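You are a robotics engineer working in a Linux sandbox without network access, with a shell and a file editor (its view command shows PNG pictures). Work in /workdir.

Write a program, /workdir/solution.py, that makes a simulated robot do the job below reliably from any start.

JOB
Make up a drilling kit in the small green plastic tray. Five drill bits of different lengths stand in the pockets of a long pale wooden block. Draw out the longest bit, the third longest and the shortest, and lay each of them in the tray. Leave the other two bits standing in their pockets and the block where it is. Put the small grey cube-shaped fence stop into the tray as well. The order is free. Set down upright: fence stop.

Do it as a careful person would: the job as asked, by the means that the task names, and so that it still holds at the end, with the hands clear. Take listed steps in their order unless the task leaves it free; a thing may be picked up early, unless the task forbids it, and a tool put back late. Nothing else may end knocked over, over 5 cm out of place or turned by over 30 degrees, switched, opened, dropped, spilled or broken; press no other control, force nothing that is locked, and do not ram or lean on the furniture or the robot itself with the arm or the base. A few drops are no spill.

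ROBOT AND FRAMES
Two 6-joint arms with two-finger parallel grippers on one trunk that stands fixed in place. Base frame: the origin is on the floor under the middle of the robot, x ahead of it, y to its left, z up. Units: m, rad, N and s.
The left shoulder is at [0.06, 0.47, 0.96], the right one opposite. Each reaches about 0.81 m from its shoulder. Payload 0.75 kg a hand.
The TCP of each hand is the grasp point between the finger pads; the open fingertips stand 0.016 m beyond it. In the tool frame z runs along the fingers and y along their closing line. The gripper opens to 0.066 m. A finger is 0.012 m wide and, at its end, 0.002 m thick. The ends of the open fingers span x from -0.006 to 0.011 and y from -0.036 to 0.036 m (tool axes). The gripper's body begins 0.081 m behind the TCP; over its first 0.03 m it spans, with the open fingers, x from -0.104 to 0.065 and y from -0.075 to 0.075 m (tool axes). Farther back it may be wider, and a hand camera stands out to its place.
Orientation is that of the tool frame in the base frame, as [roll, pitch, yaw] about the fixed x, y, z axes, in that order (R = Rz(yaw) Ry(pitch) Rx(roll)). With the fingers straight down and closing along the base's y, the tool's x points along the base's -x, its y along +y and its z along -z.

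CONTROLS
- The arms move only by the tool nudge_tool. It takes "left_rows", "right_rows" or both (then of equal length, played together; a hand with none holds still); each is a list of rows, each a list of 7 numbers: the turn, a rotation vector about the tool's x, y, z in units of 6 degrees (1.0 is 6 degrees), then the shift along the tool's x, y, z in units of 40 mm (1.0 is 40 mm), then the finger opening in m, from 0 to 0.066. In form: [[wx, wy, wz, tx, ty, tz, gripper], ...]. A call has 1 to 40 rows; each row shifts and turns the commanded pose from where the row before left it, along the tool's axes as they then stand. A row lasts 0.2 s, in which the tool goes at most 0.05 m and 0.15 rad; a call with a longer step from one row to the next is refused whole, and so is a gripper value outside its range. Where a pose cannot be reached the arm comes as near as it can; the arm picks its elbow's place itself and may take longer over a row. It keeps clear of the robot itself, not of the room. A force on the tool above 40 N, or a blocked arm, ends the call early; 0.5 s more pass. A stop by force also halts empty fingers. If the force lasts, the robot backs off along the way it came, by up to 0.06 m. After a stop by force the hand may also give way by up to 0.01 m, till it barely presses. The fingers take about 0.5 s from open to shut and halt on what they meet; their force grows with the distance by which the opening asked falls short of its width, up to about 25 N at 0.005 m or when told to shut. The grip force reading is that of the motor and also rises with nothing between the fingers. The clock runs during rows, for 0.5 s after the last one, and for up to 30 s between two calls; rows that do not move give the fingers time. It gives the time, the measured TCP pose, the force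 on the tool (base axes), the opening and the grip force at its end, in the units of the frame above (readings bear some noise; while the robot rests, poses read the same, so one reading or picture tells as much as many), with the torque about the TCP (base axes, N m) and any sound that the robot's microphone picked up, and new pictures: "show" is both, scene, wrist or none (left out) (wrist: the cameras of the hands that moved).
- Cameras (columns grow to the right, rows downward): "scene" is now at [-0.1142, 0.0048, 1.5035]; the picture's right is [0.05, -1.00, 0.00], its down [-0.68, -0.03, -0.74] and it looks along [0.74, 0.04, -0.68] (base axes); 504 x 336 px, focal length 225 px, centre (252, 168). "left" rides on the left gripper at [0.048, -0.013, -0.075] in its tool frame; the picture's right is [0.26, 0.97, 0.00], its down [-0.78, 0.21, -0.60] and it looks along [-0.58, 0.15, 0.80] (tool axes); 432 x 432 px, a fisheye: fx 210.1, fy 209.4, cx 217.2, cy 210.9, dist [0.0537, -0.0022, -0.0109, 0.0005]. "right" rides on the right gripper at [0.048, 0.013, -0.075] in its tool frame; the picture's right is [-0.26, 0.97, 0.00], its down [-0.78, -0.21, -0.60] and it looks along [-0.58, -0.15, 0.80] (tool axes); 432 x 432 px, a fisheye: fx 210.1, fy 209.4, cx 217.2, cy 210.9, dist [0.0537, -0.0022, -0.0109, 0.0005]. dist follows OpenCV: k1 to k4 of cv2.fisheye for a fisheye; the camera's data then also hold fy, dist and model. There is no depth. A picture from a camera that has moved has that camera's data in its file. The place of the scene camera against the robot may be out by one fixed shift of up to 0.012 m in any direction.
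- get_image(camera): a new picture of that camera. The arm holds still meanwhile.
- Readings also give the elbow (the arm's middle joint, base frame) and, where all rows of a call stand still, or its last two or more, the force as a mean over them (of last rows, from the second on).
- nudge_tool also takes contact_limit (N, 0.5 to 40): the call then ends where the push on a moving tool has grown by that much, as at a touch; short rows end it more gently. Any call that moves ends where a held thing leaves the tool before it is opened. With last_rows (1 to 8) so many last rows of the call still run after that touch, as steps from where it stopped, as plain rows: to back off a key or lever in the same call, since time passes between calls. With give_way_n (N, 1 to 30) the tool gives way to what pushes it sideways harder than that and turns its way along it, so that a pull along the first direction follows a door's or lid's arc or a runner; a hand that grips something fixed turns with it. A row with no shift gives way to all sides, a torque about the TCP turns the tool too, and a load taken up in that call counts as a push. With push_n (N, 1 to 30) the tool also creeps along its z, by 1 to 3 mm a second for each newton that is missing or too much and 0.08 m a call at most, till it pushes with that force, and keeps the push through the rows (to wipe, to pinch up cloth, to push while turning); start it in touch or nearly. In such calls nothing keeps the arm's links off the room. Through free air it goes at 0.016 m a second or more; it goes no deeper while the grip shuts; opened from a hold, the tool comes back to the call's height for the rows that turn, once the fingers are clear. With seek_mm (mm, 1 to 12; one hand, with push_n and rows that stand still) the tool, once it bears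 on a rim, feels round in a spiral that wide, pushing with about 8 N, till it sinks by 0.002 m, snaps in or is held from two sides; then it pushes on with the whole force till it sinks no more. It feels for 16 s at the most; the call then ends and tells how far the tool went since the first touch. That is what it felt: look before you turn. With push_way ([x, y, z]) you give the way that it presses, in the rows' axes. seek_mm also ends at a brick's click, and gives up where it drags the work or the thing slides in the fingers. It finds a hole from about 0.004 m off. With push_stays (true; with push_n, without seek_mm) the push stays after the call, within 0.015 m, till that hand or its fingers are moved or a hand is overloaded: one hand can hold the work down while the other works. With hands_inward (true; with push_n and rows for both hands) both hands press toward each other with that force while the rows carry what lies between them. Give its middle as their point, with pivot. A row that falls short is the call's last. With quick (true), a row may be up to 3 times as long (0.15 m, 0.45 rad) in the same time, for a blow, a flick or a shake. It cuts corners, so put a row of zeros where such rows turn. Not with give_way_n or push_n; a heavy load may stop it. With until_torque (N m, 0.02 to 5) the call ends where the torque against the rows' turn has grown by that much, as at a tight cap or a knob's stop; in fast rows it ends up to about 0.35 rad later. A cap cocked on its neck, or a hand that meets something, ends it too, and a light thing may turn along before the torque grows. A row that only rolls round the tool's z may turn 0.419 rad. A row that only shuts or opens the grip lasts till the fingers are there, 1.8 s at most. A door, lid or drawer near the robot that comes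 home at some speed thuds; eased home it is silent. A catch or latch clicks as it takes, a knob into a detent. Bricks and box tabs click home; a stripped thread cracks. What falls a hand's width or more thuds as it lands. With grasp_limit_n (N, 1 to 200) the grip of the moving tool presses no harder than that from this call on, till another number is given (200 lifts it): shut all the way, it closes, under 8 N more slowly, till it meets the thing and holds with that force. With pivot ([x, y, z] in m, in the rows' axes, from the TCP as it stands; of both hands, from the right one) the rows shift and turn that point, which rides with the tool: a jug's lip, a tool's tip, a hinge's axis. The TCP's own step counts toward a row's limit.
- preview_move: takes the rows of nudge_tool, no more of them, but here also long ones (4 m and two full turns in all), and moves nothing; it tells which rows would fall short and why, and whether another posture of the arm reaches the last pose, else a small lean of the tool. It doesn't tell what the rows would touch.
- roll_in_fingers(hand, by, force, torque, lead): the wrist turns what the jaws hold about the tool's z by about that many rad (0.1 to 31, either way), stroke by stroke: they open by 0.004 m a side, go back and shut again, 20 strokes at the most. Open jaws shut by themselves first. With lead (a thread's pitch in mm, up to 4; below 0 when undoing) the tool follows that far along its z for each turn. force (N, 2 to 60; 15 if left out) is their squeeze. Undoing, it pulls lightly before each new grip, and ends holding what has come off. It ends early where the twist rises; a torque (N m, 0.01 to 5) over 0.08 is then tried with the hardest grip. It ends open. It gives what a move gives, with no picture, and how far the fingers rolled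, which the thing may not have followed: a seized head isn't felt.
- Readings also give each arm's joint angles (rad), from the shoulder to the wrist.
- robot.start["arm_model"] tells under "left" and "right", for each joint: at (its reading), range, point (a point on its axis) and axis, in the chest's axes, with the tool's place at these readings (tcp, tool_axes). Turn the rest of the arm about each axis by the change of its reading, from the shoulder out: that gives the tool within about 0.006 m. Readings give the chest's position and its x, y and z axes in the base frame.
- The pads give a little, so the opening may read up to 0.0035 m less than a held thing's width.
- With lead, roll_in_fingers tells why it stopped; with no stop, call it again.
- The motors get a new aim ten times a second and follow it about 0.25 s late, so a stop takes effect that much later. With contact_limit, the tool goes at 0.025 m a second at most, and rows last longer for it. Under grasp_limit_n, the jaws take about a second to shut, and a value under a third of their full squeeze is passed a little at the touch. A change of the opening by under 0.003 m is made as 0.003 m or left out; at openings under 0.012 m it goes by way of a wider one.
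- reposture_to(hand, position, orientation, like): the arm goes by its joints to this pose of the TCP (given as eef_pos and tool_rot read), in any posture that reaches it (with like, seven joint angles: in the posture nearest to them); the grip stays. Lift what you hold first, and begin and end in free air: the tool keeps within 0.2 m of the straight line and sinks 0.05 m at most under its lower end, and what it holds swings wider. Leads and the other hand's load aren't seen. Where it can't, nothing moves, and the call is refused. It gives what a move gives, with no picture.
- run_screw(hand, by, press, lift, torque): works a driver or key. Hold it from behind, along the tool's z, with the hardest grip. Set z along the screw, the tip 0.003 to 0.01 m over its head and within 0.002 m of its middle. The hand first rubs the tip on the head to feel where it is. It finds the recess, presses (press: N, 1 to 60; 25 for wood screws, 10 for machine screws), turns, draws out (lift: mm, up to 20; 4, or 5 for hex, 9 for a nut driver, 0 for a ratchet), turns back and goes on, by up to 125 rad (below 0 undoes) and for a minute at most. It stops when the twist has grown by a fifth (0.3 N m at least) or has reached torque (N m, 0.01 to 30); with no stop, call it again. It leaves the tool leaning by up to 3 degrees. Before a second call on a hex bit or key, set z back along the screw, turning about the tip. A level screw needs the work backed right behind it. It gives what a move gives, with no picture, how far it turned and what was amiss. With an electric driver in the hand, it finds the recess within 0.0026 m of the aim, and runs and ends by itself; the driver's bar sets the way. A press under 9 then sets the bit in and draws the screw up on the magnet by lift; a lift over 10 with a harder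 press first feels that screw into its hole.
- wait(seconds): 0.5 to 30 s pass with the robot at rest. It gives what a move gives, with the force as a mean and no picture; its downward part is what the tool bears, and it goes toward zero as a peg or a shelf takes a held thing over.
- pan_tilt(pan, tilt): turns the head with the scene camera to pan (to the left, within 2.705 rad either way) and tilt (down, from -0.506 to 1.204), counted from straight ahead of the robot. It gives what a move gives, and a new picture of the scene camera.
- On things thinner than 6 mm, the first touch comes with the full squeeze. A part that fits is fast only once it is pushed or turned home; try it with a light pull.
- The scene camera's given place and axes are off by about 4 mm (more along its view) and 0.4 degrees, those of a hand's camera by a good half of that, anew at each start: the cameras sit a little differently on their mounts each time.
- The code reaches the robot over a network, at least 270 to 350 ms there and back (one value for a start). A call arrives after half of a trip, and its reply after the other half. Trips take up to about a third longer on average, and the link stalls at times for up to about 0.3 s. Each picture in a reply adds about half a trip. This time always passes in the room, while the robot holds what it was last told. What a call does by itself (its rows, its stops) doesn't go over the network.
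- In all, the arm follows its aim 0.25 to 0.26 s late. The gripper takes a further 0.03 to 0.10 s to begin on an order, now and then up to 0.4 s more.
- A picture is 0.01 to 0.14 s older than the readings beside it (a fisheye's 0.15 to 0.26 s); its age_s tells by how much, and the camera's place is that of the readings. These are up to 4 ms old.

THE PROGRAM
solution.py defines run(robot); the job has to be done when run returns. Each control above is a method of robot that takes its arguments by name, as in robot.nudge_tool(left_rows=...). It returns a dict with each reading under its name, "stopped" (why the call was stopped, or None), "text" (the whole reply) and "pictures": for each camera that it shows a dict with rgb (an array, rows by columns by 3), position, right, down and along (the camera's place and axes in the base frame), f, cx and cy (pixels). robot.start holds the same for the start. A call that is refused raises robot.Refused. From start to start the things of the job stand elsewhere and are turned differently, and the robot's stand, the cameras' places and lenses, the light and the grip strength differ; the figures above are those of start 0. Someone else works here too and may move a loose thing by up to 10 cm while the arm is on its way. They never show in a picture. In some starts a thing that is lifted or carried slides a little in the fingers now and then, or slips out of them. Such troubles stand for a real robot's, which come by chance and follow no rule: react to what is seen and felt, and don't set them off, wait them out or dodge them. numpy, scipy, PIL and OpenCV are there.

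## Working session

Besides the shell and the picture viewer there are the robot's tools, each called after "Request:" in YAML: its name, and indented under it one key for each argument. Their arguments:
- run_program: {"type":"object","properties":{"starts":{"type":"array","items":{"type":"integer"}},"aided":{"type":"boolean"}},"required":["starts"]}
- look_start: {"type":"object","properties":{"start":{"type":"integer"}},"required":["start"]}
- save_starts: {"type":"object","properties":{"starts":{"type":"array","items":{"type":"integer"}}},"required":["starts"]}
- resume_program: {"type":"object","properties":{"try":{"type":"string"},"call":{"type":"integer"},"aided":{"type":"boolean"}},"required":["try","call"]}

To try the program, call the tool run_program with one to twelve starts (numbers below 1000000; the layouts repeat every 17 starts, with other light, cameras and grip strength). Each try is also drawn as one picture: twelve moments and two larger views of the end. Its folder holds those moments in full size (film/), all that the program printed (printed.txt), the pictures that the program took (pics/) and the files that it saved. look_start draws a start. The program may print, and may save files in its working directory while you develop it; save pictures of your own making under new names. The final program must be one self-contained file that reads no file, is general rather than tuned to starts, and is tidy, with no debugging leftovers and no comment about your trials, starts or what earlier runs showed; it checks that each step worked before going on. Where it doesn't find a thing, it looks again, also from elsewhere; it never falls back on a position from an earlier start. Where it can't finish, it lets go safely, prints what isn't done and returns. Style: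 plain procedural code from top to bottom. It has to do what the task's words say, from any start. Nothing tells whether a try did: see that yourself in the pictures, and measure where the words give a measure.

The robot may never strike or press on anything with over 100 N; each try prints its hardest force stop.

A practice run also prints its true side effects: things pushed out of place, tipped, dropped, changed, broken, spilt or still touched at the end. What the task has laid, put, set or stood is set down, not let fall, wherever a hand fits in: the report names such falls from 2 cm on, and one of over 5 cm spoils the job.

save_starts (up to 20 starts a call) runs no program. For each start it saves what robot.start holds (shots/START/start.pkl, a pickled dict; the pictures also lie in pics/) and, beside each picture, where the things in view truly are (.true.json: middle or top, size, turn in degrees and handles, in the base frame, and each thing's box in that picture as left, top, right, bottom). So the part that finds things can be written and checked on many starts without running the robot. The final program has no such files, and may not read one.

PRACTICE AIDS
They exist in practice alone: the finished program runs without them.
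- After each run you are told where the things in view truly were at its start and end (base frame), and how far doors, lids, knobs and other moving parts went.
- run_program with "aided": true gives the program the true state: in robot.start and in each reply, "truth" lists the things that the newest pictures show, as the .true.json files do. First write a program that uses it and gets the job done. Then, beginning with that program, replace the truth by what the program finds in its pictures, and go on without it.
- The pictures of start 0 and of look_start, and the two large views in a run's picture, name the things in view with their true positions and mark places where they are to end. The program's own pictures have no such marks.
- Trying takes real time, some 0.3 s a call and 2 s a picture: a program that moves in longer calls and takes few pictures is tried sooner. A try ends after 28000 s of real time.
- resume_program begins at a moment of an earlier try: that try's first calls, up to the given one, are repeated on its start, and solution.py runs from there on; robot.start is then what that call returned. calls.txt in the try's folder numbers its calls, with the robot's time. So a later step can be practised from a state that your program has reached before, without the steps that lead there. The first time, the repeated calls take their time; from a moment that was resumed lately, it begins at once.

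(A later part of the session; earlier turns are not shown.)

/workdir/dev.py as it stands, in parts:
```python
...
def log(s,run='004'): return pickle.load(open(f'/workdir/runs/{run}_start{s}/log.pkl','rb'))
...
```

View /workdir/my/m.png

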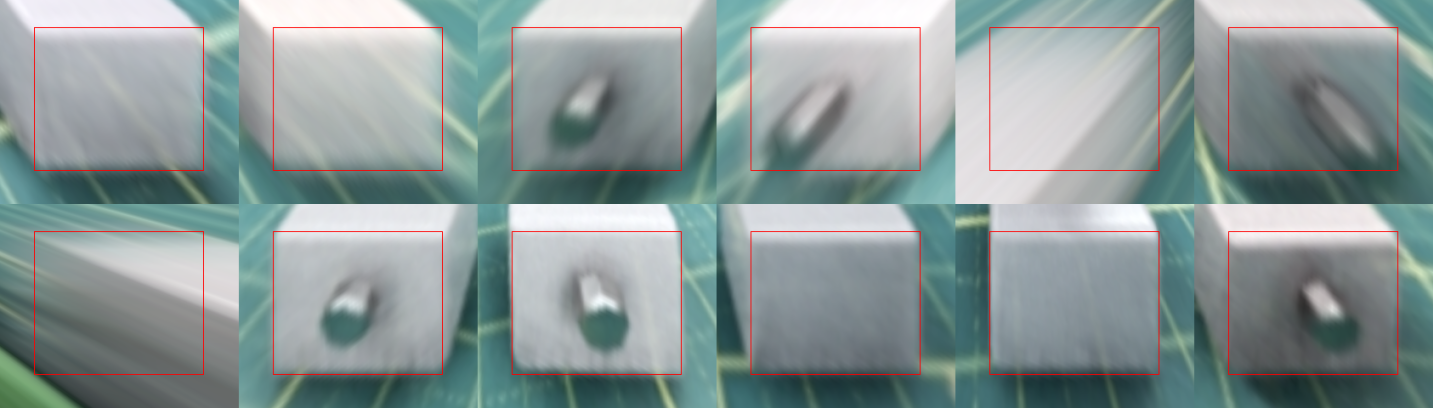

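```bash
cd /workdir && ls && cat kin.py && cat src/a_head.py
```

```text
camlib.py
dev.py
explore1.py
explore2.py
kin.py
mont.py
my
pics
runs
shots
solution.py
src
start0
t1.py
t10.py
t11.py
t12.py
t13.py
t14.py
t2.py
t3.py
t4.py
t5.py
t6.py
t7.py
t8.py
t9.py
import numpy as np
from scipy.spatial.transform import Rotation as Rot
def Rz(a): return Rot.from_rotvec([0,0,a]).as_matrix()
def Ry(a): return Rot.from_rotvec([0,a,0]).as_matrix()
def Rx(a): return Rot.from_rotvec([a,0,0]).as_matrix()
SH={'left':np.array([0.06,0.47,0.96]),'right':np.array([0.06,-0.47,0.96])}
SG={'left':-1,'right':1}
L1,L2,L3,OFF=0.3059,0.300,0.1998,0.1974
def fk(h,q):
    s=SG[h]; A=Rz(s*q[0])
    e=SH[h]+A@Ry(q[1]+OFF)@[0,0,L1]
    F=A@Ry(q[1]+q[3]); w=e+F@[0,0,L2]
    R=F@Rz(s*q[4])@Ry(q[5])@Rz(s*q[6])
    return w+R@[0,0,L3],R
def ik(h,p,R,flip=False):
    s=SG[h]; w=p-R[:,2]*L3-SH[h]; d=np.linalg.norm(w)
    if d>=L1+L2: return None
    az=np.arctan2(w[1],w[0]); pit=np.arctan2(np.hypot(w[0],w[1]),w[2])
    a=np.arccos((L1**2+d*d-L2**2)/(2*L1*d)); b=np.arccos((L2**2+d*d-L1**2)/(2*L2*d))
    q1=pit-a-OFF; q3=pit+b-q1
    M=(Rz(az)@Ry(pit+b)).T@R
    x,y,z=Rot.from_matrix(M).as_euler('ZYZ')
    if flip: x,y,z=(x+2*np.pi)%(2*np.pi)-np.pi,-y,(z+2*np.pi)%(2*np.pi)-np.pi
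    return np.array([s*az,q1,0,q3,s*x,y,s*z])
def aim(head,tilt,roll=0): return Rz(head)@Ry(np.pi-tilt)@Rz(roll)
"""Make up a drilling kit: three drill bits and the fence stop go into the green tray.

The scene camera finds the things roughly. A hand camera then fits a model of each thing to
its picture, which places the thing relative to the fingers whatever the joints' error is.
A pose is a pair (position, rotation matrix) in the base frame. Lengths are in metres.
"""
import itertools

import cv2
import numpy as np
from scipy import ndimage
from scipy.spatial.transform import Rotation

DEG = np.pi / 180
UP = np.array([0.0, 0.0, 1.0])

# The things of the job. Each has its origin in the middle of its underside, x along its length.
BENCH_Z = 0.861
TRAY_SIZE = np.array([0.200, 0.140, 0.030])
TRAY_INSIDE = np.array([0.188, 0.128])
TRAY_FLOOR = 0.004
BLOCK_SIZE = np.array([0.200, 0.050, 0.024])
POCKETS_X = 0.030 * np.arange(-3, 4)
POCKET_WIDTH = 0.012
POCKET_FLOOR = 0.004
STOP_SIZE = np.array([0.050, 0.030, 0.042])
KNOB_LENGTH = 0.012
KNOB_HEIGHT = 0.027
KNOB_RADIUS = 0.0065

# One finger in the tool frame, y counted from its pad: the tapering end and the thick root.
FINGER_END = np.array([[8.2, 0.2, 16.4], [7.5, 2.1, 17.7], [-1.5, 0.3, 16.1], [-1.5, 2.2, 16.5],
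                       [17.4, 5.4, -32], [18, 22.4, -32], [-18, 4.7, -32], [-18, 22.4, -32]]) / 1000
FINGER_ROOT = np.array([[x, y, z] for x, z in [(17, -32), (23, -40), (26, -49), (19, -58), (19, -72),
                                               (-19, -72), (-18, -32)] for y in (5, 29)]) / 1000


# ---------------------------------------------------------------- geometry

def unit(v):
    return v / np.linalg.norm(v, axis=-1, keepdims=True)


def turn(rotvec):
    return Rotation.from_rotvec(rotvec).as_matrix()


def about_z(angle):
    return turn([0, 0, angle])


def about_y(angle):
    return turn([0, angle, 0])


def turn_between(a, b):
    """The rotation vector, in base axes, that takes orientation a to b."""
    return Rotation.from_matrix(b @ a.T).as_rotvec()


def wrap(angle):
    return (angle + np.pi) % (2 * np.pi) - np.pi


def bearing(v):
    return np.arctan2(v[1], v[0])


def to_base(pose, points):
    return np.asarray(points, float) @ pose[1].T + pose[0]


def to_local(pose, points):
    return (np.asarray(points, float) - pose[0]) @ pose[1]


def chain(outer, inner):
    return to_base(outer, inner[0]), outer[1] @ inner[1]


def relative(outer, pose):
    return to_local(outer, pose[0]), outer[1].T @ pose[1]


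def shifted(pose, by):
    return pose[0] + by, pose[1]


def standing(x, y, yaw):
    return np.array([x, y, BENCH_Z]), about_z(yaw)


def box_corners(size):
    return np.array(list(itertools.product((-0.5, 0.5), (-0.5, 0.5), (0, 1)))) * size


def grid(*axes):
    return np.stack(np.meshgrid(*axes, indexing='ij'), -1).reshape(-1, len(axes))


def span(reach, step):
    return step * np.arange(-round(reach / step), round(reach / step) + 1)
```

```bash
cd /workdir && cat src/b_view.py
```

```text
# ---------------------------------------------------------------- pictures

def make_view(picture):
    """A picture with its camera's pose; 'hidden' marks the pixels that show nothing of the room."""
    u, _, vt = np.linalg.svd(np.array([picture['right'], picture['down'], picture['along']], float).T)
    rgb = np.asarray(picture['rgb'], np.float32)
    view = {'rgb': rgb, 'pose': (np.array(picture['position'], float), u @ vt),
            'focal': np.array([picture['f'], picture.get('fy', picture['f'])]),
            'centre': np.array([picture['cx'], picture['cy']]) - 0.5,
            'dist': picture['dist'] if picture.get('model') == 'fisheye' else None,
            'hidden': np.zeros(rgb.shape[:2], np.float32)}
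    if view['dist'] is not None:
        rows, columns = np.indices(rgb.shape[:2])
        view['hidden'][np.hypot(columns - view['centre'][0], rows - view['centre'][1]) > 1.04 * picture['f']] = 1
    return view


def project(view, points):
    local = to_local(view['pose'], points)
    xy, z = local[..., :2], local[..., 2:]
    if view['dist'] is None:
        return view['centre'] + view['focal'] * xy / np.maximum(z, 1e-6)
    radius = np.linalg.norm(xy, axis=-1, keepdims=True) + 1e-12
    angle = np.minimum(np.arctan2(radius, z), 1.6)
    bend = np.polyval([*view['dist'][::-1], 1], angle ** 2)
    return view['centre'] + view['focal'] * xy * angle * bend / radius


def sample(image, pixels, outside=0.0):
    return ndimage.map_coordinates(image, [pixels[..., 1], pixels[..., 0]], order=1, cval=outside)


def is_seen(view, pixels):
    return sample(view['hidden'], pixels, 1.0) < 0.01


def blur(image, sigma):
    return cv2.GaussianBlur(image, (0, 0), sigma)


def disc(width):
    return cv2.getStructuringElement(cv2.MORPH_ELLIPSE, (int(width) | 1, int(width) | 1))


def outline(corners, eye, step, trim=0.1):
    """Points and tangents round the silhouette of a convex body, the body to the tangents' right."""
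    rays = corners - eye
    ahead = unit(unit(rays).mean(0))
    across = unit(np.cross(ahead, [0.3, 0.5, 0.8]))
    flat = rays @ np.array([across, np.cross(ahead, across)]).T / np.maximum(rays @ ahead, 1e-4)[:, None]
    ring = corners[cv2.convexHull((flat * 1000).astype(np.float32), returnPoints=False)[:, 0]]
    points, tangents = [], []
    for a, b in zip(ring, np.roll(ring, -1, 0)):
        for share in np.linspace(trim, 1 - trim, max(2, int(np.linalg.norm(b - a) / step))):
            points.append(a + share * (b - a))
            tangents.append(unit(b - a))
    return np.array(points), np.array(tangents)


def silhouette(view, corners, grow=0):
    """The mask of a convex body, given by its corners in the base frame."""
    mask = np.zeros(view['hidden'].shape, np.uint8)
    ring = project(view, outline(corners, view['pose'][0], 0.004, 0.0)[0])
    cv2.fillPoly(mask, [np.round(ring).astype(np.int32)], 1)
    return (cv2.dilate(mask, disc(2 * grow)) if grow else mask).astype(np.float32)


def hide(view, corners, grow=4):
    """The same view with a convex body masked out."""
    return dict(view, hidden=np.maximum(view['hidden'], silhouette(view, corners, grow)))


def greenness(view):
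    r, g, b = cv2.split(blur(view['rgb'], 0.7))
    return np.clip((g - np.maximum(r, b)) / 40, -1.5, 1.5)


def greyness(view):
    """High on bare light metal, low on the mat, on wood and in the tray."""
    r, g, b = cv2.split(blur(view['rgb'], 0.7))
    return np.clip((2 * (b - g) - np.maximum(g - r, 2 * (r - g))) / 60, -1.2, 0.3)


def darkness(view):
    return -blur(view['rgb'], 0.6).mean(2) / 100


def thin_darkness(view, width):
    """By what share each pixel is darker than its surroundings, for marks under so many pixels wide."""
    grey = blur(view['rgb'], 0.6).mean(2)
    return 1 - (grey + 10) / (cv2.morphologyEx(grey, cv2.MORPH_CLOSE, disc(width)) + 10)


# ---------------------------------------------------------------- fitting a model to a picture

def cross_sections(view, image, points, tangents, offsets):
    """The image's values across a model's lines, at offsets in pixels to each line's right."""
    pixels = project(view, points)
    along = unit(project(view, points + 1e-4 * tangents) - pixels)
    normals = np.stack([-along[:, 1], along[:, 0]], 1)
    spots = pixels[:, None] + offsets[:, None] * normals[:, None]
    values = np.mean([sample(image, spots + s * along[:, None]) for s in (-1.5, 0, 1.5)], 0)
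    return pixels, normals, values, is_seen(view, spots)


def best_match(pixels, normals, response, offsets, least):
    """Where each cross section responds most, with a weight that is 0 where it responds too little."""
    rows = np.arange(len(response))
    best = np.argmax(response * (1 - 0.4 * (offsets / offsets.max()) ** 2), 1)
    around = np.clip(best[:, None] + np.arange(-3, 4), 0, len(offsets) - 1)
    peak = response[rows, best]
    share = np.maximum(response[rows[:, None], around] - 0.6 * peak[:, None], 1e-9)
    offset = (share * offsets[around]).sum(1) / share.sum(1)
    return pixels + offset[:, None] * normals, normals, np.clip(peak / least - 1, 0, 1)


def match_edges(view, image, points, tangents, reach, least):
    """Find, near a model's edges, the steps up of the image toward the body."""
    offsets = span(reach + 4, 0.5)
    pixels, normals, values, seen = cross_sections(view, image, points, tangents, offsets)
    step = ndimage.gaussian_filter1d(values, 2.4, axis=1, order=1) * 6
    step *= ndimage.minimum_filter1d(seen, 9, axis=1)
    return best_match(pixels, normals, step[:, 8:-8], offsets[8:-8], least)


def refine(view, pose, match, reaches, slack):
    """Move a pose till a model lies on what `match` finds, in ever narrower searches.

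    match(pose, reach) gives model points, their pixels as found, the normals and the weights.
    slack is how far the pose may be off: three lengths and three angles, in base axes.
    Returns the pose and, for each model point in view, whether it came to lie on its match.
    """
    start, slack, change = pose, np.asarray(slack, float), np.zeros(6)

    def moved(by):
        return start[0] + by[:3], turn(by[3:]) @ start[1]

    def misfit(by):
        return ((project(view, to_base(moved(by), points)) - found) * normals).sum(1)

    for reach in reaches:
        points, found, normals, weights = match(moved(change), reach)
        for softness in (reach, reach / 2, max(0.7, reach / 4)):
            error = misfit(change)
            slope = np.stack([(misfit(change + d) - error) / 1e-5 for d in np.eye(6) * 1e-5], 1)
            trust = 0.5 * weights / (1 + (error / softness) ** 2) ** 2
            change = change - np.linalg.solve(slope.T * trust @ slope + np.diag(slack ** -2.0),
                                              slope.T @ (trust * error) + change / slack ** 2)
    in_view = is_seen(view, project(view, to_base(moved(change), points)))
    return moved(change), ((weights > 0.2) & (np.abs(misfit(change)) < 1.3))[in_view]


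def fit_convex(view, image, corners, pose, step, reaches, slack, least):
    """Fit the silhouette of a convex body to the steps of an image."""
    def match(pose, reach):
        points, tangents = outline(corners, to_local(pose, view['pose'][0]), step)
        return (points, *match_edges(view, image, to_base(pose, points), tangents @ pose[1].T, reach, least))

    return refine(view, pose, match, reaches, slack)


def best_placing(view, pose, score, shifts, yaws):
    """The best of a grid of shifts (own axes) and turns; score takes a function from model points to pixels."""
    best = (-np.inf, pose)
    for yaw in yaws:
        axes = pose[1] @ about_z(yaw)
        origins = to_base(pose, shifts)
        marks = score(lambda points: project(view, origins[:, None] + points @ axes.T))
        if marks.max() > best[0]:
            best = (marks.max(), (origins[marks.argmax()], axes))
    return best


# ---------------------------------------------------------------- the fingers in their camera

def finger_bodies(shape, gap):
    return [(shape + [0, gap / 2, 0]) * [1, side, 1] for side in (-1, 1)]


def fit_fingers(view, tool, gap):
    """How far the camera sits from its given place, in tool axes, or None if the fingers don't show well."""
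    image = np.clip(darkness(view), -1.1, 0)

    def match(pose, reach):
        eye = to_local(pose, view['pose'][0])
        points, tangents = map(np.vstack, zip(*[outline(body, eye, 0.0015, 0.03)
                                                for body in finger_bodies(FINGER_END, gap)]))
        end = points[:, 2] > -0.02
        points, tangents = points[end], tangents[end]
        return (points, *match_edges(view, image, to_base(pose, points), tangents @ pose[1].T, reach, 0.1))

    pose, good = refine(view, tool, match, (14, 9, 5, 3, 2), [0.003] * 3 + [0.3 * DEG] * 3)
    return relative(pose, view['pose']), good.mean()
```

```bash
cd /workdir && cat src/c_find.py && cat dev.py && cat explore2.py && cat mont.py
```

```text
# ---------------------------------------------------------------- finding the things

def plan_image(view, image, z, xs, ys):
    """An image as it lies on the level plane at height z."""
    return sample(image, project(view, grid(xs, ys, [z]))).reshape(len(xs), len(ys))


def bench_grid(step):
    """Coordinates along x and y over the space before the robot."""
    return np.arange(0.2, 1.0, step), np.arange(-0.65, 0.65, step)


def peaks(score, xs, ys, apart, count):
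    """The best separate places of a plan image, as (score, row, column)."""
    tops = np.argwhere(score == ndimage.maximum_filter(score, int(2 * apart / (xs[1] - xs[0]))))
    return sorted(((score[i, j], i, j) for i, j in tops), reverse=True)[:count]


def contrast_score(view, image, corners, pose, step, margin):
    """A score for best_placing: how much higher an image is just inside a silhouette than just outside."""
    points, tangents = outline(corners, to_local(pose, view['pose'][0]), step)
    inward = unit(np.cross(points - to_local(pose, view['pose'][0]), tangents)) * margin

    def score(pixels_of):
        inner, outer = pixels_of(points + inward), pixels_of(points - inward)
        seen = is_seen(view, inner) & is_seen(view, outer)
        return ((sample(image, inner) - sample(image, outer)) * seen).mean(1)

    return score


def spot_tray(view):
    """The tray in a picture of the whole bench, or None."""
    xs, ys = bench_grid(0.004)
    green = np.maximum(greenness(view), 0)
    patch = cv2.filter2D(plan_image(view, green, BENCH_Z + 0.015, xs, ys), -1, disc(33) / disc(33).sum())
    _, i, j = peaks(patch, xs, ys, 0.1, 1)[0]
    placings = []
    for yaw in np.arange(0, 180, 3) * DEG:
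        pose = standing(xs[i], ys[j], yaw)
        score = contrast_score(view, green, box_corners(TRAY_SIZE), pose, 0.012, 0.008)
        placings.append(best_placing(view, pose, score, grid(span(0.045, 0.003), span(0.024, 0.003), [0]), [0]))
    mark, pose = max(placings, key=lambda placing: placing[0])
    return pose if mark > 0.3 else None


def fit_tray(view, guess):
    """The tray in a hand camera's picture, near a guess, or None."""
    green, corners = greenness(view), box_corners(TRAY_SIZE)
    score = contrast_score(view, blur(np.maximum(green, 0), 2), corners, guess, 0.012, 0.006)
    for reach, step, swing in ((0.036, 0.006, 8), (0.12, 0.01, 24)):
        shifts = grid(span(reach, step), span(reach, step), span(0.012, 0.012))
        pose = best_placing(view, guess, score, shifts, span(swing, 4) * DEG)[1]
        pose, good = fit_convex(view, green, corners, pose, 0.004, (16, 10, 6, 3, 2),
                                [0.02, 0.02, 0.015, 3 * DEG, 3 * DEG, 10 * DEG], 0.12)
        if good.sum() > 45 and good.mean() > 0.6:
            break
    return pose, good


def spot_blocks(view):
    """Places, best first, where a picture of the whole bench shows a row of thin upright things."""
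    xs, ys = bench_grid(0.003)
    dark = np.minimum(thin_darkness(view, 7), 0.45)
    pale = blur(cv2.morphologyEx(view['rgb'][..., 0], cv2.MORPH_CLOSE, disc(7)), 2)
    top = BENCH_Z + BLOCK_SIZE[2]
    pockets = plan_image(view, dark, top, xs, ys)
    posts = np.mean([plan_image(view, dark, top + z, xs, ys) for z in np.arange(0.01, 0.06, 0.007)], 0)
    on_wood = np.clip(plan_image(view, pale, top, xs, ys) / np.percentile(pale, 90), 0, 1) ** 2
    yaws = np.arange(0, 180, 3) * DEG
    scores = []
    for yaw in yaws:
        def moved(image, x, y=0.0):
            di, dj = (about_z(yaw) @ [x, y, 0])[:2] / 0.003
            return cv2.warpAffine(image, np.float32([[1, 0, -dj], [0, 1, -di]]), image.shape[::-1])

        hole = pockets - np.maximum(moved(pockets, 0.015), moved(pockets, -0.015))
        post = posts - np.maximum(moved(posts, 0.015), moved(posts, -0.015))
        score = sum(moved(hole, x) for x in POCKETS_X) + sum(moved(post, x) for x in POCKETS_X[1:-1])
        scores.append(score * np.min([moved(on_wood, x) for x in POCKETS_X], 0))
    scores = np.array(scores)
    return [(score, standing(xs[i], ys[j], yaws[scores[:, i, j].argmax()]))
            for score, i, j in peaks(scores.max(0), xs, ys, 0.06, 3) if score > 0.3]


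def pocket_edges(eye, filled):
    """Points and tangents on the pockets' rims; a bit hides the far part of its pocket."""
    points, tangents = [], []
    for number, x in enumerate(POCKETS_X):
        for quarter in range(4):
            tangent, outward = about_z(quarter * np.pi / 2)[:, :2].T
            for share in (-0.3, 0, 0.3):
                offset = POCKET_WIDTH * (0.5 * outward + share * tangent)
                if number not in filled or offset @ unit((eye - [x, 0, 0]) * [1, 1, 0]) > 0.001:
                    points.append(offset + [x, 0, BLOCK_SIZE[2]])
                    tangents.append(tangent)
    return np.array(points), np.array(tangents)


def match_lines(view, image, points, tangents, reach, least):
    """Find, near a model's lines, the middles of the ridges of an image."""
    offsets = span(reach + 10, 0.5)
    pixels, normals, values, seen = cross_sections(view, image, points, tangents, offsets)
    ridge = ndimage.gaussian_filter1d(values, 5, axis=1) * ndimage.minimum_filter1d(seen, 21, axis=1)
    return best_match(pixels, normals, ridge[:, 20:-20], offsets[20:-20], least)


def fit_block(view, guess, filled, reach):
    """The block in a hand camera's picture, within `reach` of a guess, or None.

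    filled lists the pockets known to hold a bit; None if that isn't known yet.
    """
    dark = thin_darkness(view, 27)
    soft = blur(dark, 1.5)
    eye = to_local(guess, view['pose'][0])
    near = np.array([0, np.sign(eye[1]), 0])
    mouths = np.array([[x, 0, BLOCK_SIZE[2]] for x in POCKETS_X])

    def score(pixels_of):
        middle = pixels_of(mouths + 0.002 * near)
        around = [sample(soft, pixels_of(mouths + by)) for by in ([0.013, 0, 0], [-0.013, 0, 0], 0.013 * near)]
        return (np.minimum(sample(soft, middle) - np.max(around, 0), 0.3) * is_seen(view, middle)).sum(1)

    def match(pose, reach):
        points, tangents = pocket_edges(to_local(pose, view['pose'][0]), range(1, 6) if filled is None else filled)
        found = match_edges(view, dark, to_base(pose, points), tangents @ pose[1].T, reach, 0.08)
        if not filled:
            return (points, *found)
        shafts = grid(POCKETS_X[list(filled)], [0], BLOCK_SIZE[2] + np.arange(0.012, 0.056, 0.003))
        lines = match_lines(view, dark, to_base(pose, shafts), pose[1][:, 2], reach, 0.12)
        return (np.vstack([points, shafts]), np.vstack([found[0], lines[0]]), np.vstack([found[1], lines[1]]),
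                np.concatenate([found[2], 0.3 * lines[2]]))

    pose = best_placing(view, guess, score, grid(span(reach, 0.003), span(reach, 0.003), span(reach / 2, 0.005)),
                        span(max(2, 200 * reach), 2) * DEG)[1]
    pose, good = refine(view, pose, match, (5, 4, 3, 2), [0.01, 0.01, 0.01, 2.5 * DEG, 2.5 * DEG, 5 * DEG])
    return pose, good


def bit_tops(view, block):
    """For each pocket, how high its bit reaches above the block's underside: 0 if it is empty, None if hidden."""
    dark = thin_darkness(view, 27)
    heights = np.arange(BLOCK_SIZE[2] + 0.012, 0.15, 0.001)
    tops = []
    for x in POCKETS_X:
        def across(by):
            pixels = project(view, to_base(block, grid(x + by, [0], heights))).reshape(len(by), -1, 2)
            return sample(dark, pixels), is_seen(view, pixels)

        middle, seen = across(span(0.004, 0.0005))
        sides = [across(side * np.array([0.008, 0.009, 0.010]))[0].min(0) for side in (-1, 1)]
        contrast = middle.max(0) - np.maximum(*sides)
        usual = np.median(contrast[:30])
        end = np.argmax(np.cumsum(np.minimum(contrast, usual) - 0.5 * usual))
        if usual < 0.15:
            tops.append(0.0 if seen[:, :30].mean() > 0.8 else None)
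        else:
            tops.append(heights[end] if seen[:, end:end + 5].all() else None)
    return tops


def spot_stops(view):
    """Places, best first, where a picture of the whole bench shows a small light grey thing."""
    xs, ys = bench_grid(0.003)
    light = np.clip(blur(view['rgb'], 0.7).mean(2) / np.percentile(view['rgb'], 85), 0, 1)
    grey = plan_image(view, np.clip(greyness(view) + 0.7, 0, 0.7) * light, BENCH_Z + 0.03, xs, ys)
    ring = (disc(35) - np.pad(disc(25), 5)).astype(np.float32)
    on_bench = cv2.filter2D(plan_image(view, (light > 0.6).astype(np.float32), BENCH_Z + 0.03, xs, ys), -1,
                            ring / ring.sum())
    score = cv2.filter2D(grey, -1, disc(13) / disc(13).sum()) - cv2.filter2D(grey, -1, ring / ring.sum())
    score *= on_bench
    return [(score, standing(xs[i], ys[j], 0.0)) for score, i, j in peaks(score, xs, ys, 0.04, 3) if score > 0.1]


def fit_stop(view, guess, reach):
    """The stop's body in a hand camera's picture, within `reach` of a guess, or None."""
    grey, corners = greyness(view), box_corners(STOP_SIZE)
    soft = blur(grey, 2)
    rough = box_corners(np.array([0.036, 0.036, STOP_SIZE[2]]))
    guess = best_placing(view, guess, contrast_score(view, blur(grey, 4), rough, guess, 0.008, 0.008),
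                         grid(span(reach, 0.005), span(reach, 0.005), [0]), [0])[1]
    starts = []
    for yaw in np.arange(0, 180, 10) * DEG:
        pose = (guess[0], guess[1] @ about_z(yaw))
        sight = unit(to_local(pose, view['pose'][0]))
        shifts = grid(span(0.009, 0.003), span(0.009, 0.003), [0])[:, None] + span(0.024, 0.012)[:, None] * sight
        score = contrast_score(view, soft, corners, pose, 0.005, 0.003)
        starts.append(best_placing(view, pose, score, shifts.reshape(-1, 3), [0]))
    fits = [fit_convex(view, grey, corners, pose, 0.0015, (8, 5, 3, 2),
                       [0.015, 0.015, 0.015, 2 * DEG, 2 * DEG, 15 * DEG], 0.08)
            for _, pose in sorted(starts, key=lambda start: -start[0])[:4]]
    return max(fits, key=lambda fit: fit[1].sum())

import pickle,glob,time,json
for f in ('a_head','b_view','c_find'): exec(open(f'/workdir/src/{f}.py').read())
from mont import mont
np.set_printoptions(precision=1,suppress=True,linewidth=170)
def tool_of(r,h): return np.array(r[h+'_eef_pos']),Rotation.from_euler('xyz',r[h+'_tool_rot']).as_matrix()
def wview(r,h):
    v=make_view(r['pictures'][h]); tool=tool_of(r,h); gap=r[h+'_finger_gap']
    m,g=fit_fingers(v,tool,gap); v['pose']=chain(tool,m)
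    for sh in(FINGER_END,FINGER_ROOT):
        for b in finger_bodies(sh,gap): v=hide(v,to_base(tool,b))
    return v
def truth(rs):
    T={}
    for r in rs:
        for t in r.get('truth',[]):
            if 'centre' in t: T[t['name']]=t
    return T
def tpose(t): return standing(t['centre'][0],t['centre'][1],t['yaw']*DEG)
def perr(p,q):
    if p is None: return 'None'
    w=turn_between(q[1],p[1])
    if abs(w[2])>np.pi/2: w=turn_between(q[1],p[1]@about_z(np.pi))
    return f'{(p[0]-q[0])*1000} {w/DEG}'
def canvas(v,k=2): return cv2.resize(np.clip(v['rgb'][:,:,::-1],0,255).astype(np.uint8),None,fx=k,fy=k,interpolation=cv2.INTER_CUBIC)
def dots(im,v,P,col=(0,0,255),k=2):
    for p in project(v,P): cv2.circle(im,tuple(((p+.5)*k).astype(int)),1,col,-1)
S12=(0,1,2,3,4,5,6,7,8,9,10,12)
def log(s,run='004'): return pickle.load(open(f'/workdir/runs/{run}_start{s}/log.pkl','rb'))
def truth0(s):
    T=truth([{'truth':json.load(open(f))['things']} for f in glob.glob(f'/workdir/shots/{s%17}/pics/*.true.json')])
    b=standing(*(np.array(T['10 mm drill bit']['centre'][:2])+.0424),45*DEG)
    return {'tray':tpose(T['kit tray']),'block':b,'stop':tpose(T['fence stop'])}
import pickle
np.set_printoptions(precision=4,suppress=True,linewidth=170)
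LOG=[]; AIM={}; LAST={}
def pose(r,h): return np.array(r[h+'_eef_pos']),Rot.from_euler('xyz',r[h+'_tool_rot']).as_matrix()
def goto(robot,h,p,R):
    q=ik(h,p,R)
    if q is None: print('unreach',p); return None
    q[6]=np.clip(q[6],-3.0,3.0); p,R=fk(h,q)
    r=robot.reposture_to(hand=h,position=list(map(float,p)),orientation=list(map(float,Rot.from_matrix(R).as_euler('xyz'))),like=list(map(float,q)))
    AIM[h]=(p,R); LOG.append(('goto',h,AIM[h],r)); return r
def go(robot,h,p,R,g,tag,show='wrist',step=0.015):
    p0,R0=AIM[h]; w=Rot.from_matrix(R0.T@R).as_rotvec()
    n=int(max(1,np.ceil(np.linalg.norm(p-p0)/step),np.ceil(np.linalg.norm(w)/0.1)))
    rows=[]
    for i in range(n):
        Ri=R0@Rot.from_rotvec(w*i/n).as_matrix()
        rows.append([*map(float,np.degrees(w/n)/6),*map(float,Ri.T@(p-p0)/n/0.04),g])
    r=robot.nudge_tool(**{h+'_rows':rows+[[0]*6+[g]]*2},show=show); AIM[h]=(p,R); LOG.append((tag,h,AIM[h],r))
    if r['stopped']: print(tag,r['stopped'])
    return r
def run(robot):
    d=np.radians; rng=np.random.default_rng(int(robot.start['left_eef_pos'][0]*1e4))
    goto(robot,'right',np.array([0.25,-0.55,1.12]),aim(0,d(10)))
    goto(robot,'left',np.array([0.25,0.55,1.12]),aim(0,d(10)))
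    r=robot.pan_tilt(pan=0.0,tilt=0.75); LOG.append(('scene',None,None,r))
    T={t['name']:t for t in robot.start['truth']+r['truth'] if 'centre' in t}
    row=np.array([.7071,.7071,0]);u=np.array([.7071,-.7071,0])
    c=np.array(T['10 mm drill bit']['centre'])+row*0.06; c[2]=0.93
    R=aim(d(-45),d(47)); p=c-R[:,2]*0.11+[0,0,0.03]+rng.normal(0,0.005,3)
    goto(robot,'left',p,R); go(robot,'left',p,R,0.066,'survey')
    k=rng.choice([-.06,0,.06])
    p=c+row*k-u*0.055+[0,0,0.02]; go(robot,'left',p,R,0.021,'pre')
    for dz in (0.01,0.01,0.01,0.04):
        p=p+[0,0,dz]; go(robot,'left',p,R,0.021,'up','none')
    c=np.array(T['kit tray']['centre']); R=aim(d(-50),d(37),np.pi); p=c-u*0.04+[0,0,0.13]
    goto(robot,'left',p,R); p,R=AIM['left']; go(robot,'left',p,R,0.008,'tray')
    p=p-[0,0,0.075]; go(robot,'left',p,R,0.008,'traylow')
    p=p+[0,0,0.12]; go(robot,'left',p,R,0.066,'up','none')
    goto(robot,'left',np.array([0.25,0.55,1.12]),aim(0,d(10)))
    r=robot.get_image(camera='scene'); LOG.append(('scene2',None,None,r))
    T.update({t['name']:t for t in r['truth'] if 'centre' in t})
    s=np.array(T['fence stop']['centre']); az=np.degrees(np.arctan2(s[1]+.47,s[0]-.06))
    hd=az+(T['fence stop']['yaw']-az+45)%90-45
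    R=aim(d(az),d(30)); p=s-R[:,2]*0.13
    goto(robot,'right',p,R); go(robot,'right',p,R,0.066,'stop')
    R=aim(d(hd),d(20 if np.hypot(s[1]+.47,s[0]-.06)<.6 else 45)); p=s-R[:,2]*0.075
    if ik('right',p,R) is not None: go(robot,'right',p,R,0.066,'stopnear')
    R=aim(d(45),d(30)); p=c+u*0.04+[0,0,0.11]
    go(robot,'right',p,R,0.05,'rtray')
    pickle.dump(LOG,open('log.pkl','wb'))
import sys,cv2,numpy as np
def mont(ims,out,cols=3,scale=1.0):
    ims=[cv2.imread(i) if isinstance(i,str) else i for i in ims]
    H=max(i.shape[0] for i in ims);W=max(i.shape[1] for i in ims)
    ims=[np.pad(i if i.ndim==3 else np.dstack([i]*3),((0,H-i.shape[0]),(0,W-i.shape[1]),(0,0))) for i in ims]
    while len(ims)%cols: ims.append(ims[0]*0)
    m=np.vstack([np.hstack(ims[r:r+cols]) for r in range(0,len(ims),cols)])
    if scale!=1: m=cv2.resize(m,None,fx=scale,fy=scale,interpolation=cv2.INTER_CUBIC if scale>1 else cv2.INTER_AREA)
    cv2.imwrite(out,m)
if __name__=='__main__': mont(sys.argv[4:],sys.argv[1],int(sys.argv[2]),float(sys.argv[3]))
```

View /workdir/start0/pics/000_scene.png

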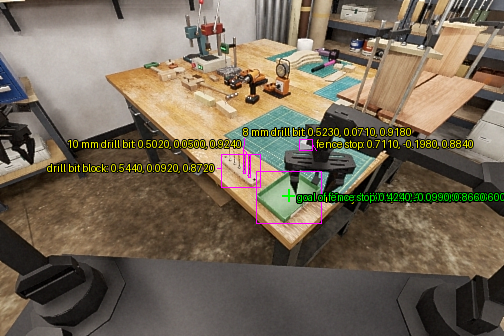

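```bash
cd /workdir && ls runs runs/004_start0 runs/004_start0/pics my | head -120; python3 -c "
import json,glob
for s in range(17):
    for f in glob.glob(f'shots/{s}/pics/*scene*.true.json'):
        T={t['name']:t for t in json.load(open(f))['things']}
        if s==0: print(list(T.keys()))
        print(s,[(n,T[n].get('centre'),T[n].get('yaw')) for n in ('kit tray','fence stop','10 mm drill bit') if n in T])
"; nproc
```

```text
my:
fing.pkl
lefts.png
m.png
rights.png
scenes0.png
scenes1.png
z1.png

runs:
002_start11
003_start11
004_start0
004_start1
004_start10
004_start12
004_start2
004_start3
004_start4
004_start5
004_start6
004_start7
004_start8
004_start9

runs/004_start0:
calls.txt
film
film.png
log.pkl
pics
printed.txt
solution.py

runs/004_start0/pics:
000_left.json
000_left.png
000_right.json
000_right.png
000_scene.json
000_scene.png
003_scene.json
003_scene.png
005_left.json
005_left.png
006_left.json
006_left.png
014_left.json
014_left.png
015_left.json
015_left.png
020_scene.json
020_scene.png
022_right.json
022_right.png
023_right.json
023_right.png
025_right.json
025_right.png
['10 mm drill bit', 'kit tray', 'fence stop', '8 mm drill bit', 'drill bit block']
0 [('kit tray', [0.424, -0.099, 0.877], -45.0), ('fence stop', [0.711, -0.198, 0.884], 57.0), ('10 mm drill bit', [0.502, 0.05, 0.924], -135.0)]
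1 [('kit tray', [0.424, -0.099, 0.877], -45.0), ('fence stop', [0.555, -0.269, 0.884], 45.0), ('10 mm drill bit', [0.502, 0.05, 0.924], -135.0)]
2 [('kit tray', [0.495, -0.028, 0.877], -45.0), ('fence stop', [0.627, -0.211, 0.884], -32.0), ('10 mm drill bit', [0.573, 0.12, 0.924], -135.0)]
3 [('kit tray', [0.424, -0.028, 0.877], -45.0), ('fence stop', [0.53, -0.159, 0.884], -6.0), ('10 mm drill bit', [0.502, 0.12, 0.924], -135.0)]
4 [('kit tray', [0.495, -0.028, 0.877], -45.0), ('fence stop', [0.582, -0.165, 0.884], -3.0), ('10 mm drill bit', [0.573, 0.12, 0.924], -135.0)]
5 [('kit tray', [0.424, -0.099, 0.877], -45.0), ('fence stop', [0.583, -0.305, 0.884], -52.0), ('10 mm drill bit', [0.502, 0.05, 0.924], -135.0)]
6 [('kit tray', [0.389, -0.063, 0.877], -45.0), ('fence stop', [0.535, -0.165, 0.884], 139.0), ('10 mm drill bit', [0.467, 0.085, 0.924], -135.0)]
7 [('kit tray', [0.459, -0.063, 0.877], -45.0), ('fence stop', [0.608, -0.221, 0.884], -29.0), ('10 mm drill bit', [0.537, 0.085, 0.924], -135.0)]
8 [('kit tray', [0.459, -0.134, 0.877], -45.0), ('fence stop', [0.658, -0.178, 0.884], -105.0), ('10 mm drill bit', [0.537, 0.014, 0.924], -135.0)]
9 [('kit tray', [0.389, -0.063, 0.877], -45.0), ('fence stop', [0.475, -0.226, 0.884], -97.0), ('10 mm drill bit', [0.467, 0.085, 0.924], -135.0)]
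10 [('kit tray', [0.495, -0.099, 0.877], -45.0), ('fence stop', [0.593, -0.247, 0.884], -11.0), ('10 mm drill bit', [0.573, 0.05, 0.924], -135.0)]
11 [('kit tray', [0.424, -0.099, 0.877], -45.0), ('fence stop', [0.664, -0.124, 0.884], -25.0), ('10 mm drill bit', [0.502, 0.05, 0.924], -135.0)]
12 [('kit tray', [0.389, -0.134, 0.877], -45.0), ('fence stop', [0.67, -0.139, 0.884], 126.0), ('10 mm drill bit', [0.467, 0.014, 0.924], -135.0)]
13 [('kit tray', [0.53, -0.063, 0.877], -45.0), ('fence stop', [0.66, -0.146, 0.884], 147.0), ('10 mm drill bit', [0.608, 0.085, 0.924], -135.0)]
14 [('kit tray', [0.495, -0.099, 0.877], -45.0), ('fence stop', [0.614, -0.201, 0.884], -55.0), ('10 mm drill bit', [0.573, 0.05, 0.924], -135.0)]
15 [('kit tray', [0.424, -0.028, 0.877], -45.0), ('fence stop', [0.575, -0.131, 0.884], 154.0), ('10 mm drill bit', [0.502, 0.12, 0.924], -135.0)]
16 [('kit tray', [0.495, -0.099, 0.877], -45.0), ('fence stop', [0.635, -0.158, 0.884], -47.0), ('10 mm drill bit', [0.573, 0.05, 0.924], -135.0)]
2
```

```bash
cd /workdir && P=runs/004_start3/pics; ls $P; python3 mont.py my/m.png 4 1.0 $P/005_left.png $P/006_left.png $P/014_left.png $P/015_left.png $P/020_scene.png $P/022_right.png $P/023_right.png $P/025_right.png; cat runs/004_start3/calls.txt | cut -c1-220; python3 -c "
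from dev import *
L=log(3)
print(L[4][3]['text'])
print(L[4][3].keys())
print(json.load(open('shots/3/pics/000_scene.true.json')))
"
```

```text
000_left.json
000_left.png
000_right.json
000_right.png
000_scene.json
000_scene.png
004_scene.json
004_scene.png
006_left.json
006_left.png
007_left.json
007_left.png
015_left.json
015_left.png
016_left.json
016_left.png
021_scene.json
021_scene.png
023_right.json
023_right.png
024_right.json
024_right.png
026_right.json
026_right.png
1 2.7 s reposture_to
2 5.0 s reposture_to
3 6.5 s pan_tilt
4 9.0 s reposture_to
5 10.4 s nudge_tool
6 13.5 s nudge_tool
7 15.2 s nudge_tool
8 16.6 s nudge_tool
9 18.1 s nudge_tool
10 20.0 s nudge_tool
11 23.0 s reposture_to
12 24.6 s nudge_tool
13 27.1 s nudge_tool
14 30.3 s nudge_tool
15 33.2 s reposture_to
16 33.5 s get_image
17 36.0 s reposture_to
18 37.5 s nudge_tool
19 40.6 s nudge_tool
20 44.0 s nudge_tool
time: 10.4
left_eef_pos: [0.4868, 0.2243, 1.035]
left_tool_rot: [-3.133, 0.802, 2.363]
left_ft_force: [-12.5, 5.6, -3.0]
left_mean force: [-12.73, 6.6, -2.76]
left_wrist_torque: [0.1, 0.28, -0.18]
left_finger_gap: 0.0661
left_finger_force: 0.2
left_joint angles: [0.415, 0.03, 0.0, 1.826, 0.501, 0.581, -0.689]
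left_elbow: [0.123, 0.4421, 1.2579]
right_eef_pos: [0.2517, -0.5511, 1.1163]
right_tool_rot: [3.133, 0.159, 3.138]
right_ft_force: [5.3, -2.1, 2.0]
right_mean force: [5.42, -2.42, 3.31]
right_wrist_torque: [0.04, 0.02, 0.0]
right_finger_gap: 0.0661
right_finger_force: 0.2
right_joint angles: [-0.475, -0.569, 0.0, 1.909, 0.079, 1.665, -0.461]
right_elbow: [-0.039, -0.419, 1.2452]
left joints allow a turn about the tool's z of: [2.269, -3.665]
chest position: [-0.0001, -0.0, 0.9602]
chest axes: [[1.0, 0.0, 0.0], [0.0, 1.0, 0.0], [0.0, 0.0, 1.0]]
head pan, tilt: [-0.002, 0.749]
dict_keys(['stopped', 'text', 'time', 'left_eef_pos', 'left_tool_rot', 'left_ft_force', 'left_mean force', 'left_wrist_torque', 'left_finger_gap', 'left_finger_force', 'left_joint angles', 'left_elbow', 'right_eef_pos', 'right_tool_rot', 'right_ft_force', 'right_mean force', 'right_wrist_torque', 'right_finger_gap', 'right_finger_force', 'right_joint angles', 'right_elbow', "left joints allow a turn about the tool's z of", 'chest position', 'chest axes', 'head pan, tilt', 'truth', 'pictures'])
{'time_s': 0.0, 'things': [{'name': '10 mm drill bit', 'centre': [0.502, 0.12, 0.924], 'size': [0.01, 0.01, 0.12], 'yaw': -135.0, 'tilt': 0, 'foot_top_z': [0.864, 0.984], 'box': [186, 142, 194, 162]}, {'name': 'kit tray', 'top': [0.424, -0.028, 0.866], 'size': [0.188, 0.128], 'yaw': -45.0}, {'name': '6 mm drill bit', 'centre': [0.544, 0.163, 0.912], 'size': [0.009, 0.008, 0.096], 'yaw': -135.0, 'tilt': 0, 'foot_top_z': [0.864, 0.96]}, {'name': '4 mm drill bit', 'centre': [0.587, 0.205, 0.906], 'size': [0.009, 0.008, 0.084], 'yaw': -135.0, 'tilt': 0, 'foot_top_z': [0.864, 0.948]}, {'name': 'fence stop', 'centre': [0.53, -0.159, 0.884], 'size': [0.05, 0.042, 0.042], 'yaw': -6.0, 'tilt': 0, 'foot_top_z': [0.863, 0.905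], 'box': [253, 150, 261, 156]}, {'name': 'kit tray', 'centre': [0.424, -0.028, 0.877], 'size': [0.2, 0.14, 0.03], 'yaw': -45.0, 'tilt': 1, 'foot_top_z': [0.86, 0.893], 'box': [200, 152, 258, 199]}, {'name': '8 mm drill bit', 'centre': [0.523, 0.141, 0.918], 'size': [0.009, 0.008, 0.108], 'yaw': -135.0, 'tilt': 0, 'foot_top_z': [0.864, 0.972], 'box': [182, 142, 189, 159]}, {'name': '5 mm drill bit', 'centre': [0.566, 0.184, 0.909], 'size': [0.009, 0.008, 0.09], 'yaw': -135.0, 'tilt': 0, 'foot_top_z': [0.864, 0.954]}, {'name': 'drill bit block', 'centre': [0.544, 0.163, 0.872], 'size': [0.2, 0.05, 0.024], 'yaw': -135.0, 'tilt': 0, 'foot_top_z': [0.86, 0.884], 'box': [163, 144, 203, 171]}]}[ WARN:0@0.014] global loadsave.cpp:275 findDecoder imread_('runs/004_start3/pics/005_left.png'): can't open/read file: check file path/integrity
[ WARN:0@0.026] global loadsave.cpp:275 findDecoder imread_('runs/004_start3/pics/014_left.png'): can't open/read file: check file path/integrity
[ WARN:0@0.036] global loadsave.cpp:275 findDecoder imread_('runs/004_start3/pics/020_scene.png'): can't open/read file: check file path/integrity
[ WARN:0@0.036] global loadsave.cpp:275 findDecoder imread_('runs/004_start3/pics/022_right.png'): can't open/read file: check file path/integrity
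[ WARN:0@0.044] global loadsave.cpp:275 findDecoder imread_('runs/004_start3/pics/025_right.png'): can't open/read file: check file path/integrity
Traceback (most recent call last):
  File "/workdir/mont.py", line 10, in <module>
    if __name__=='__main__': mont(sys.argv[4:],sys.argv[1],int(sys.argv[2]),float(sys.argv[3]))
                             ~~~~^^^^^^^^^^^^^^^^^^^^^^^^^^^^^^^^^^^^^^^^^^^^^^^^^^^^^^^^^^^^^^
  File "/workdir/mont.py", line 4, in mont
    H=max(i.shape[0] for i in ims);W=max(i.shape[1] for i in ims)
  File "/workdir/mont.py", line 4, in <genexpr>
    H=max(i.shape[0] for i in ims);W=max(i.shape[1] for i in ims)
          ^^^^^^^
AttributeError: 'NoneType' object has no attribute 'shape'
```

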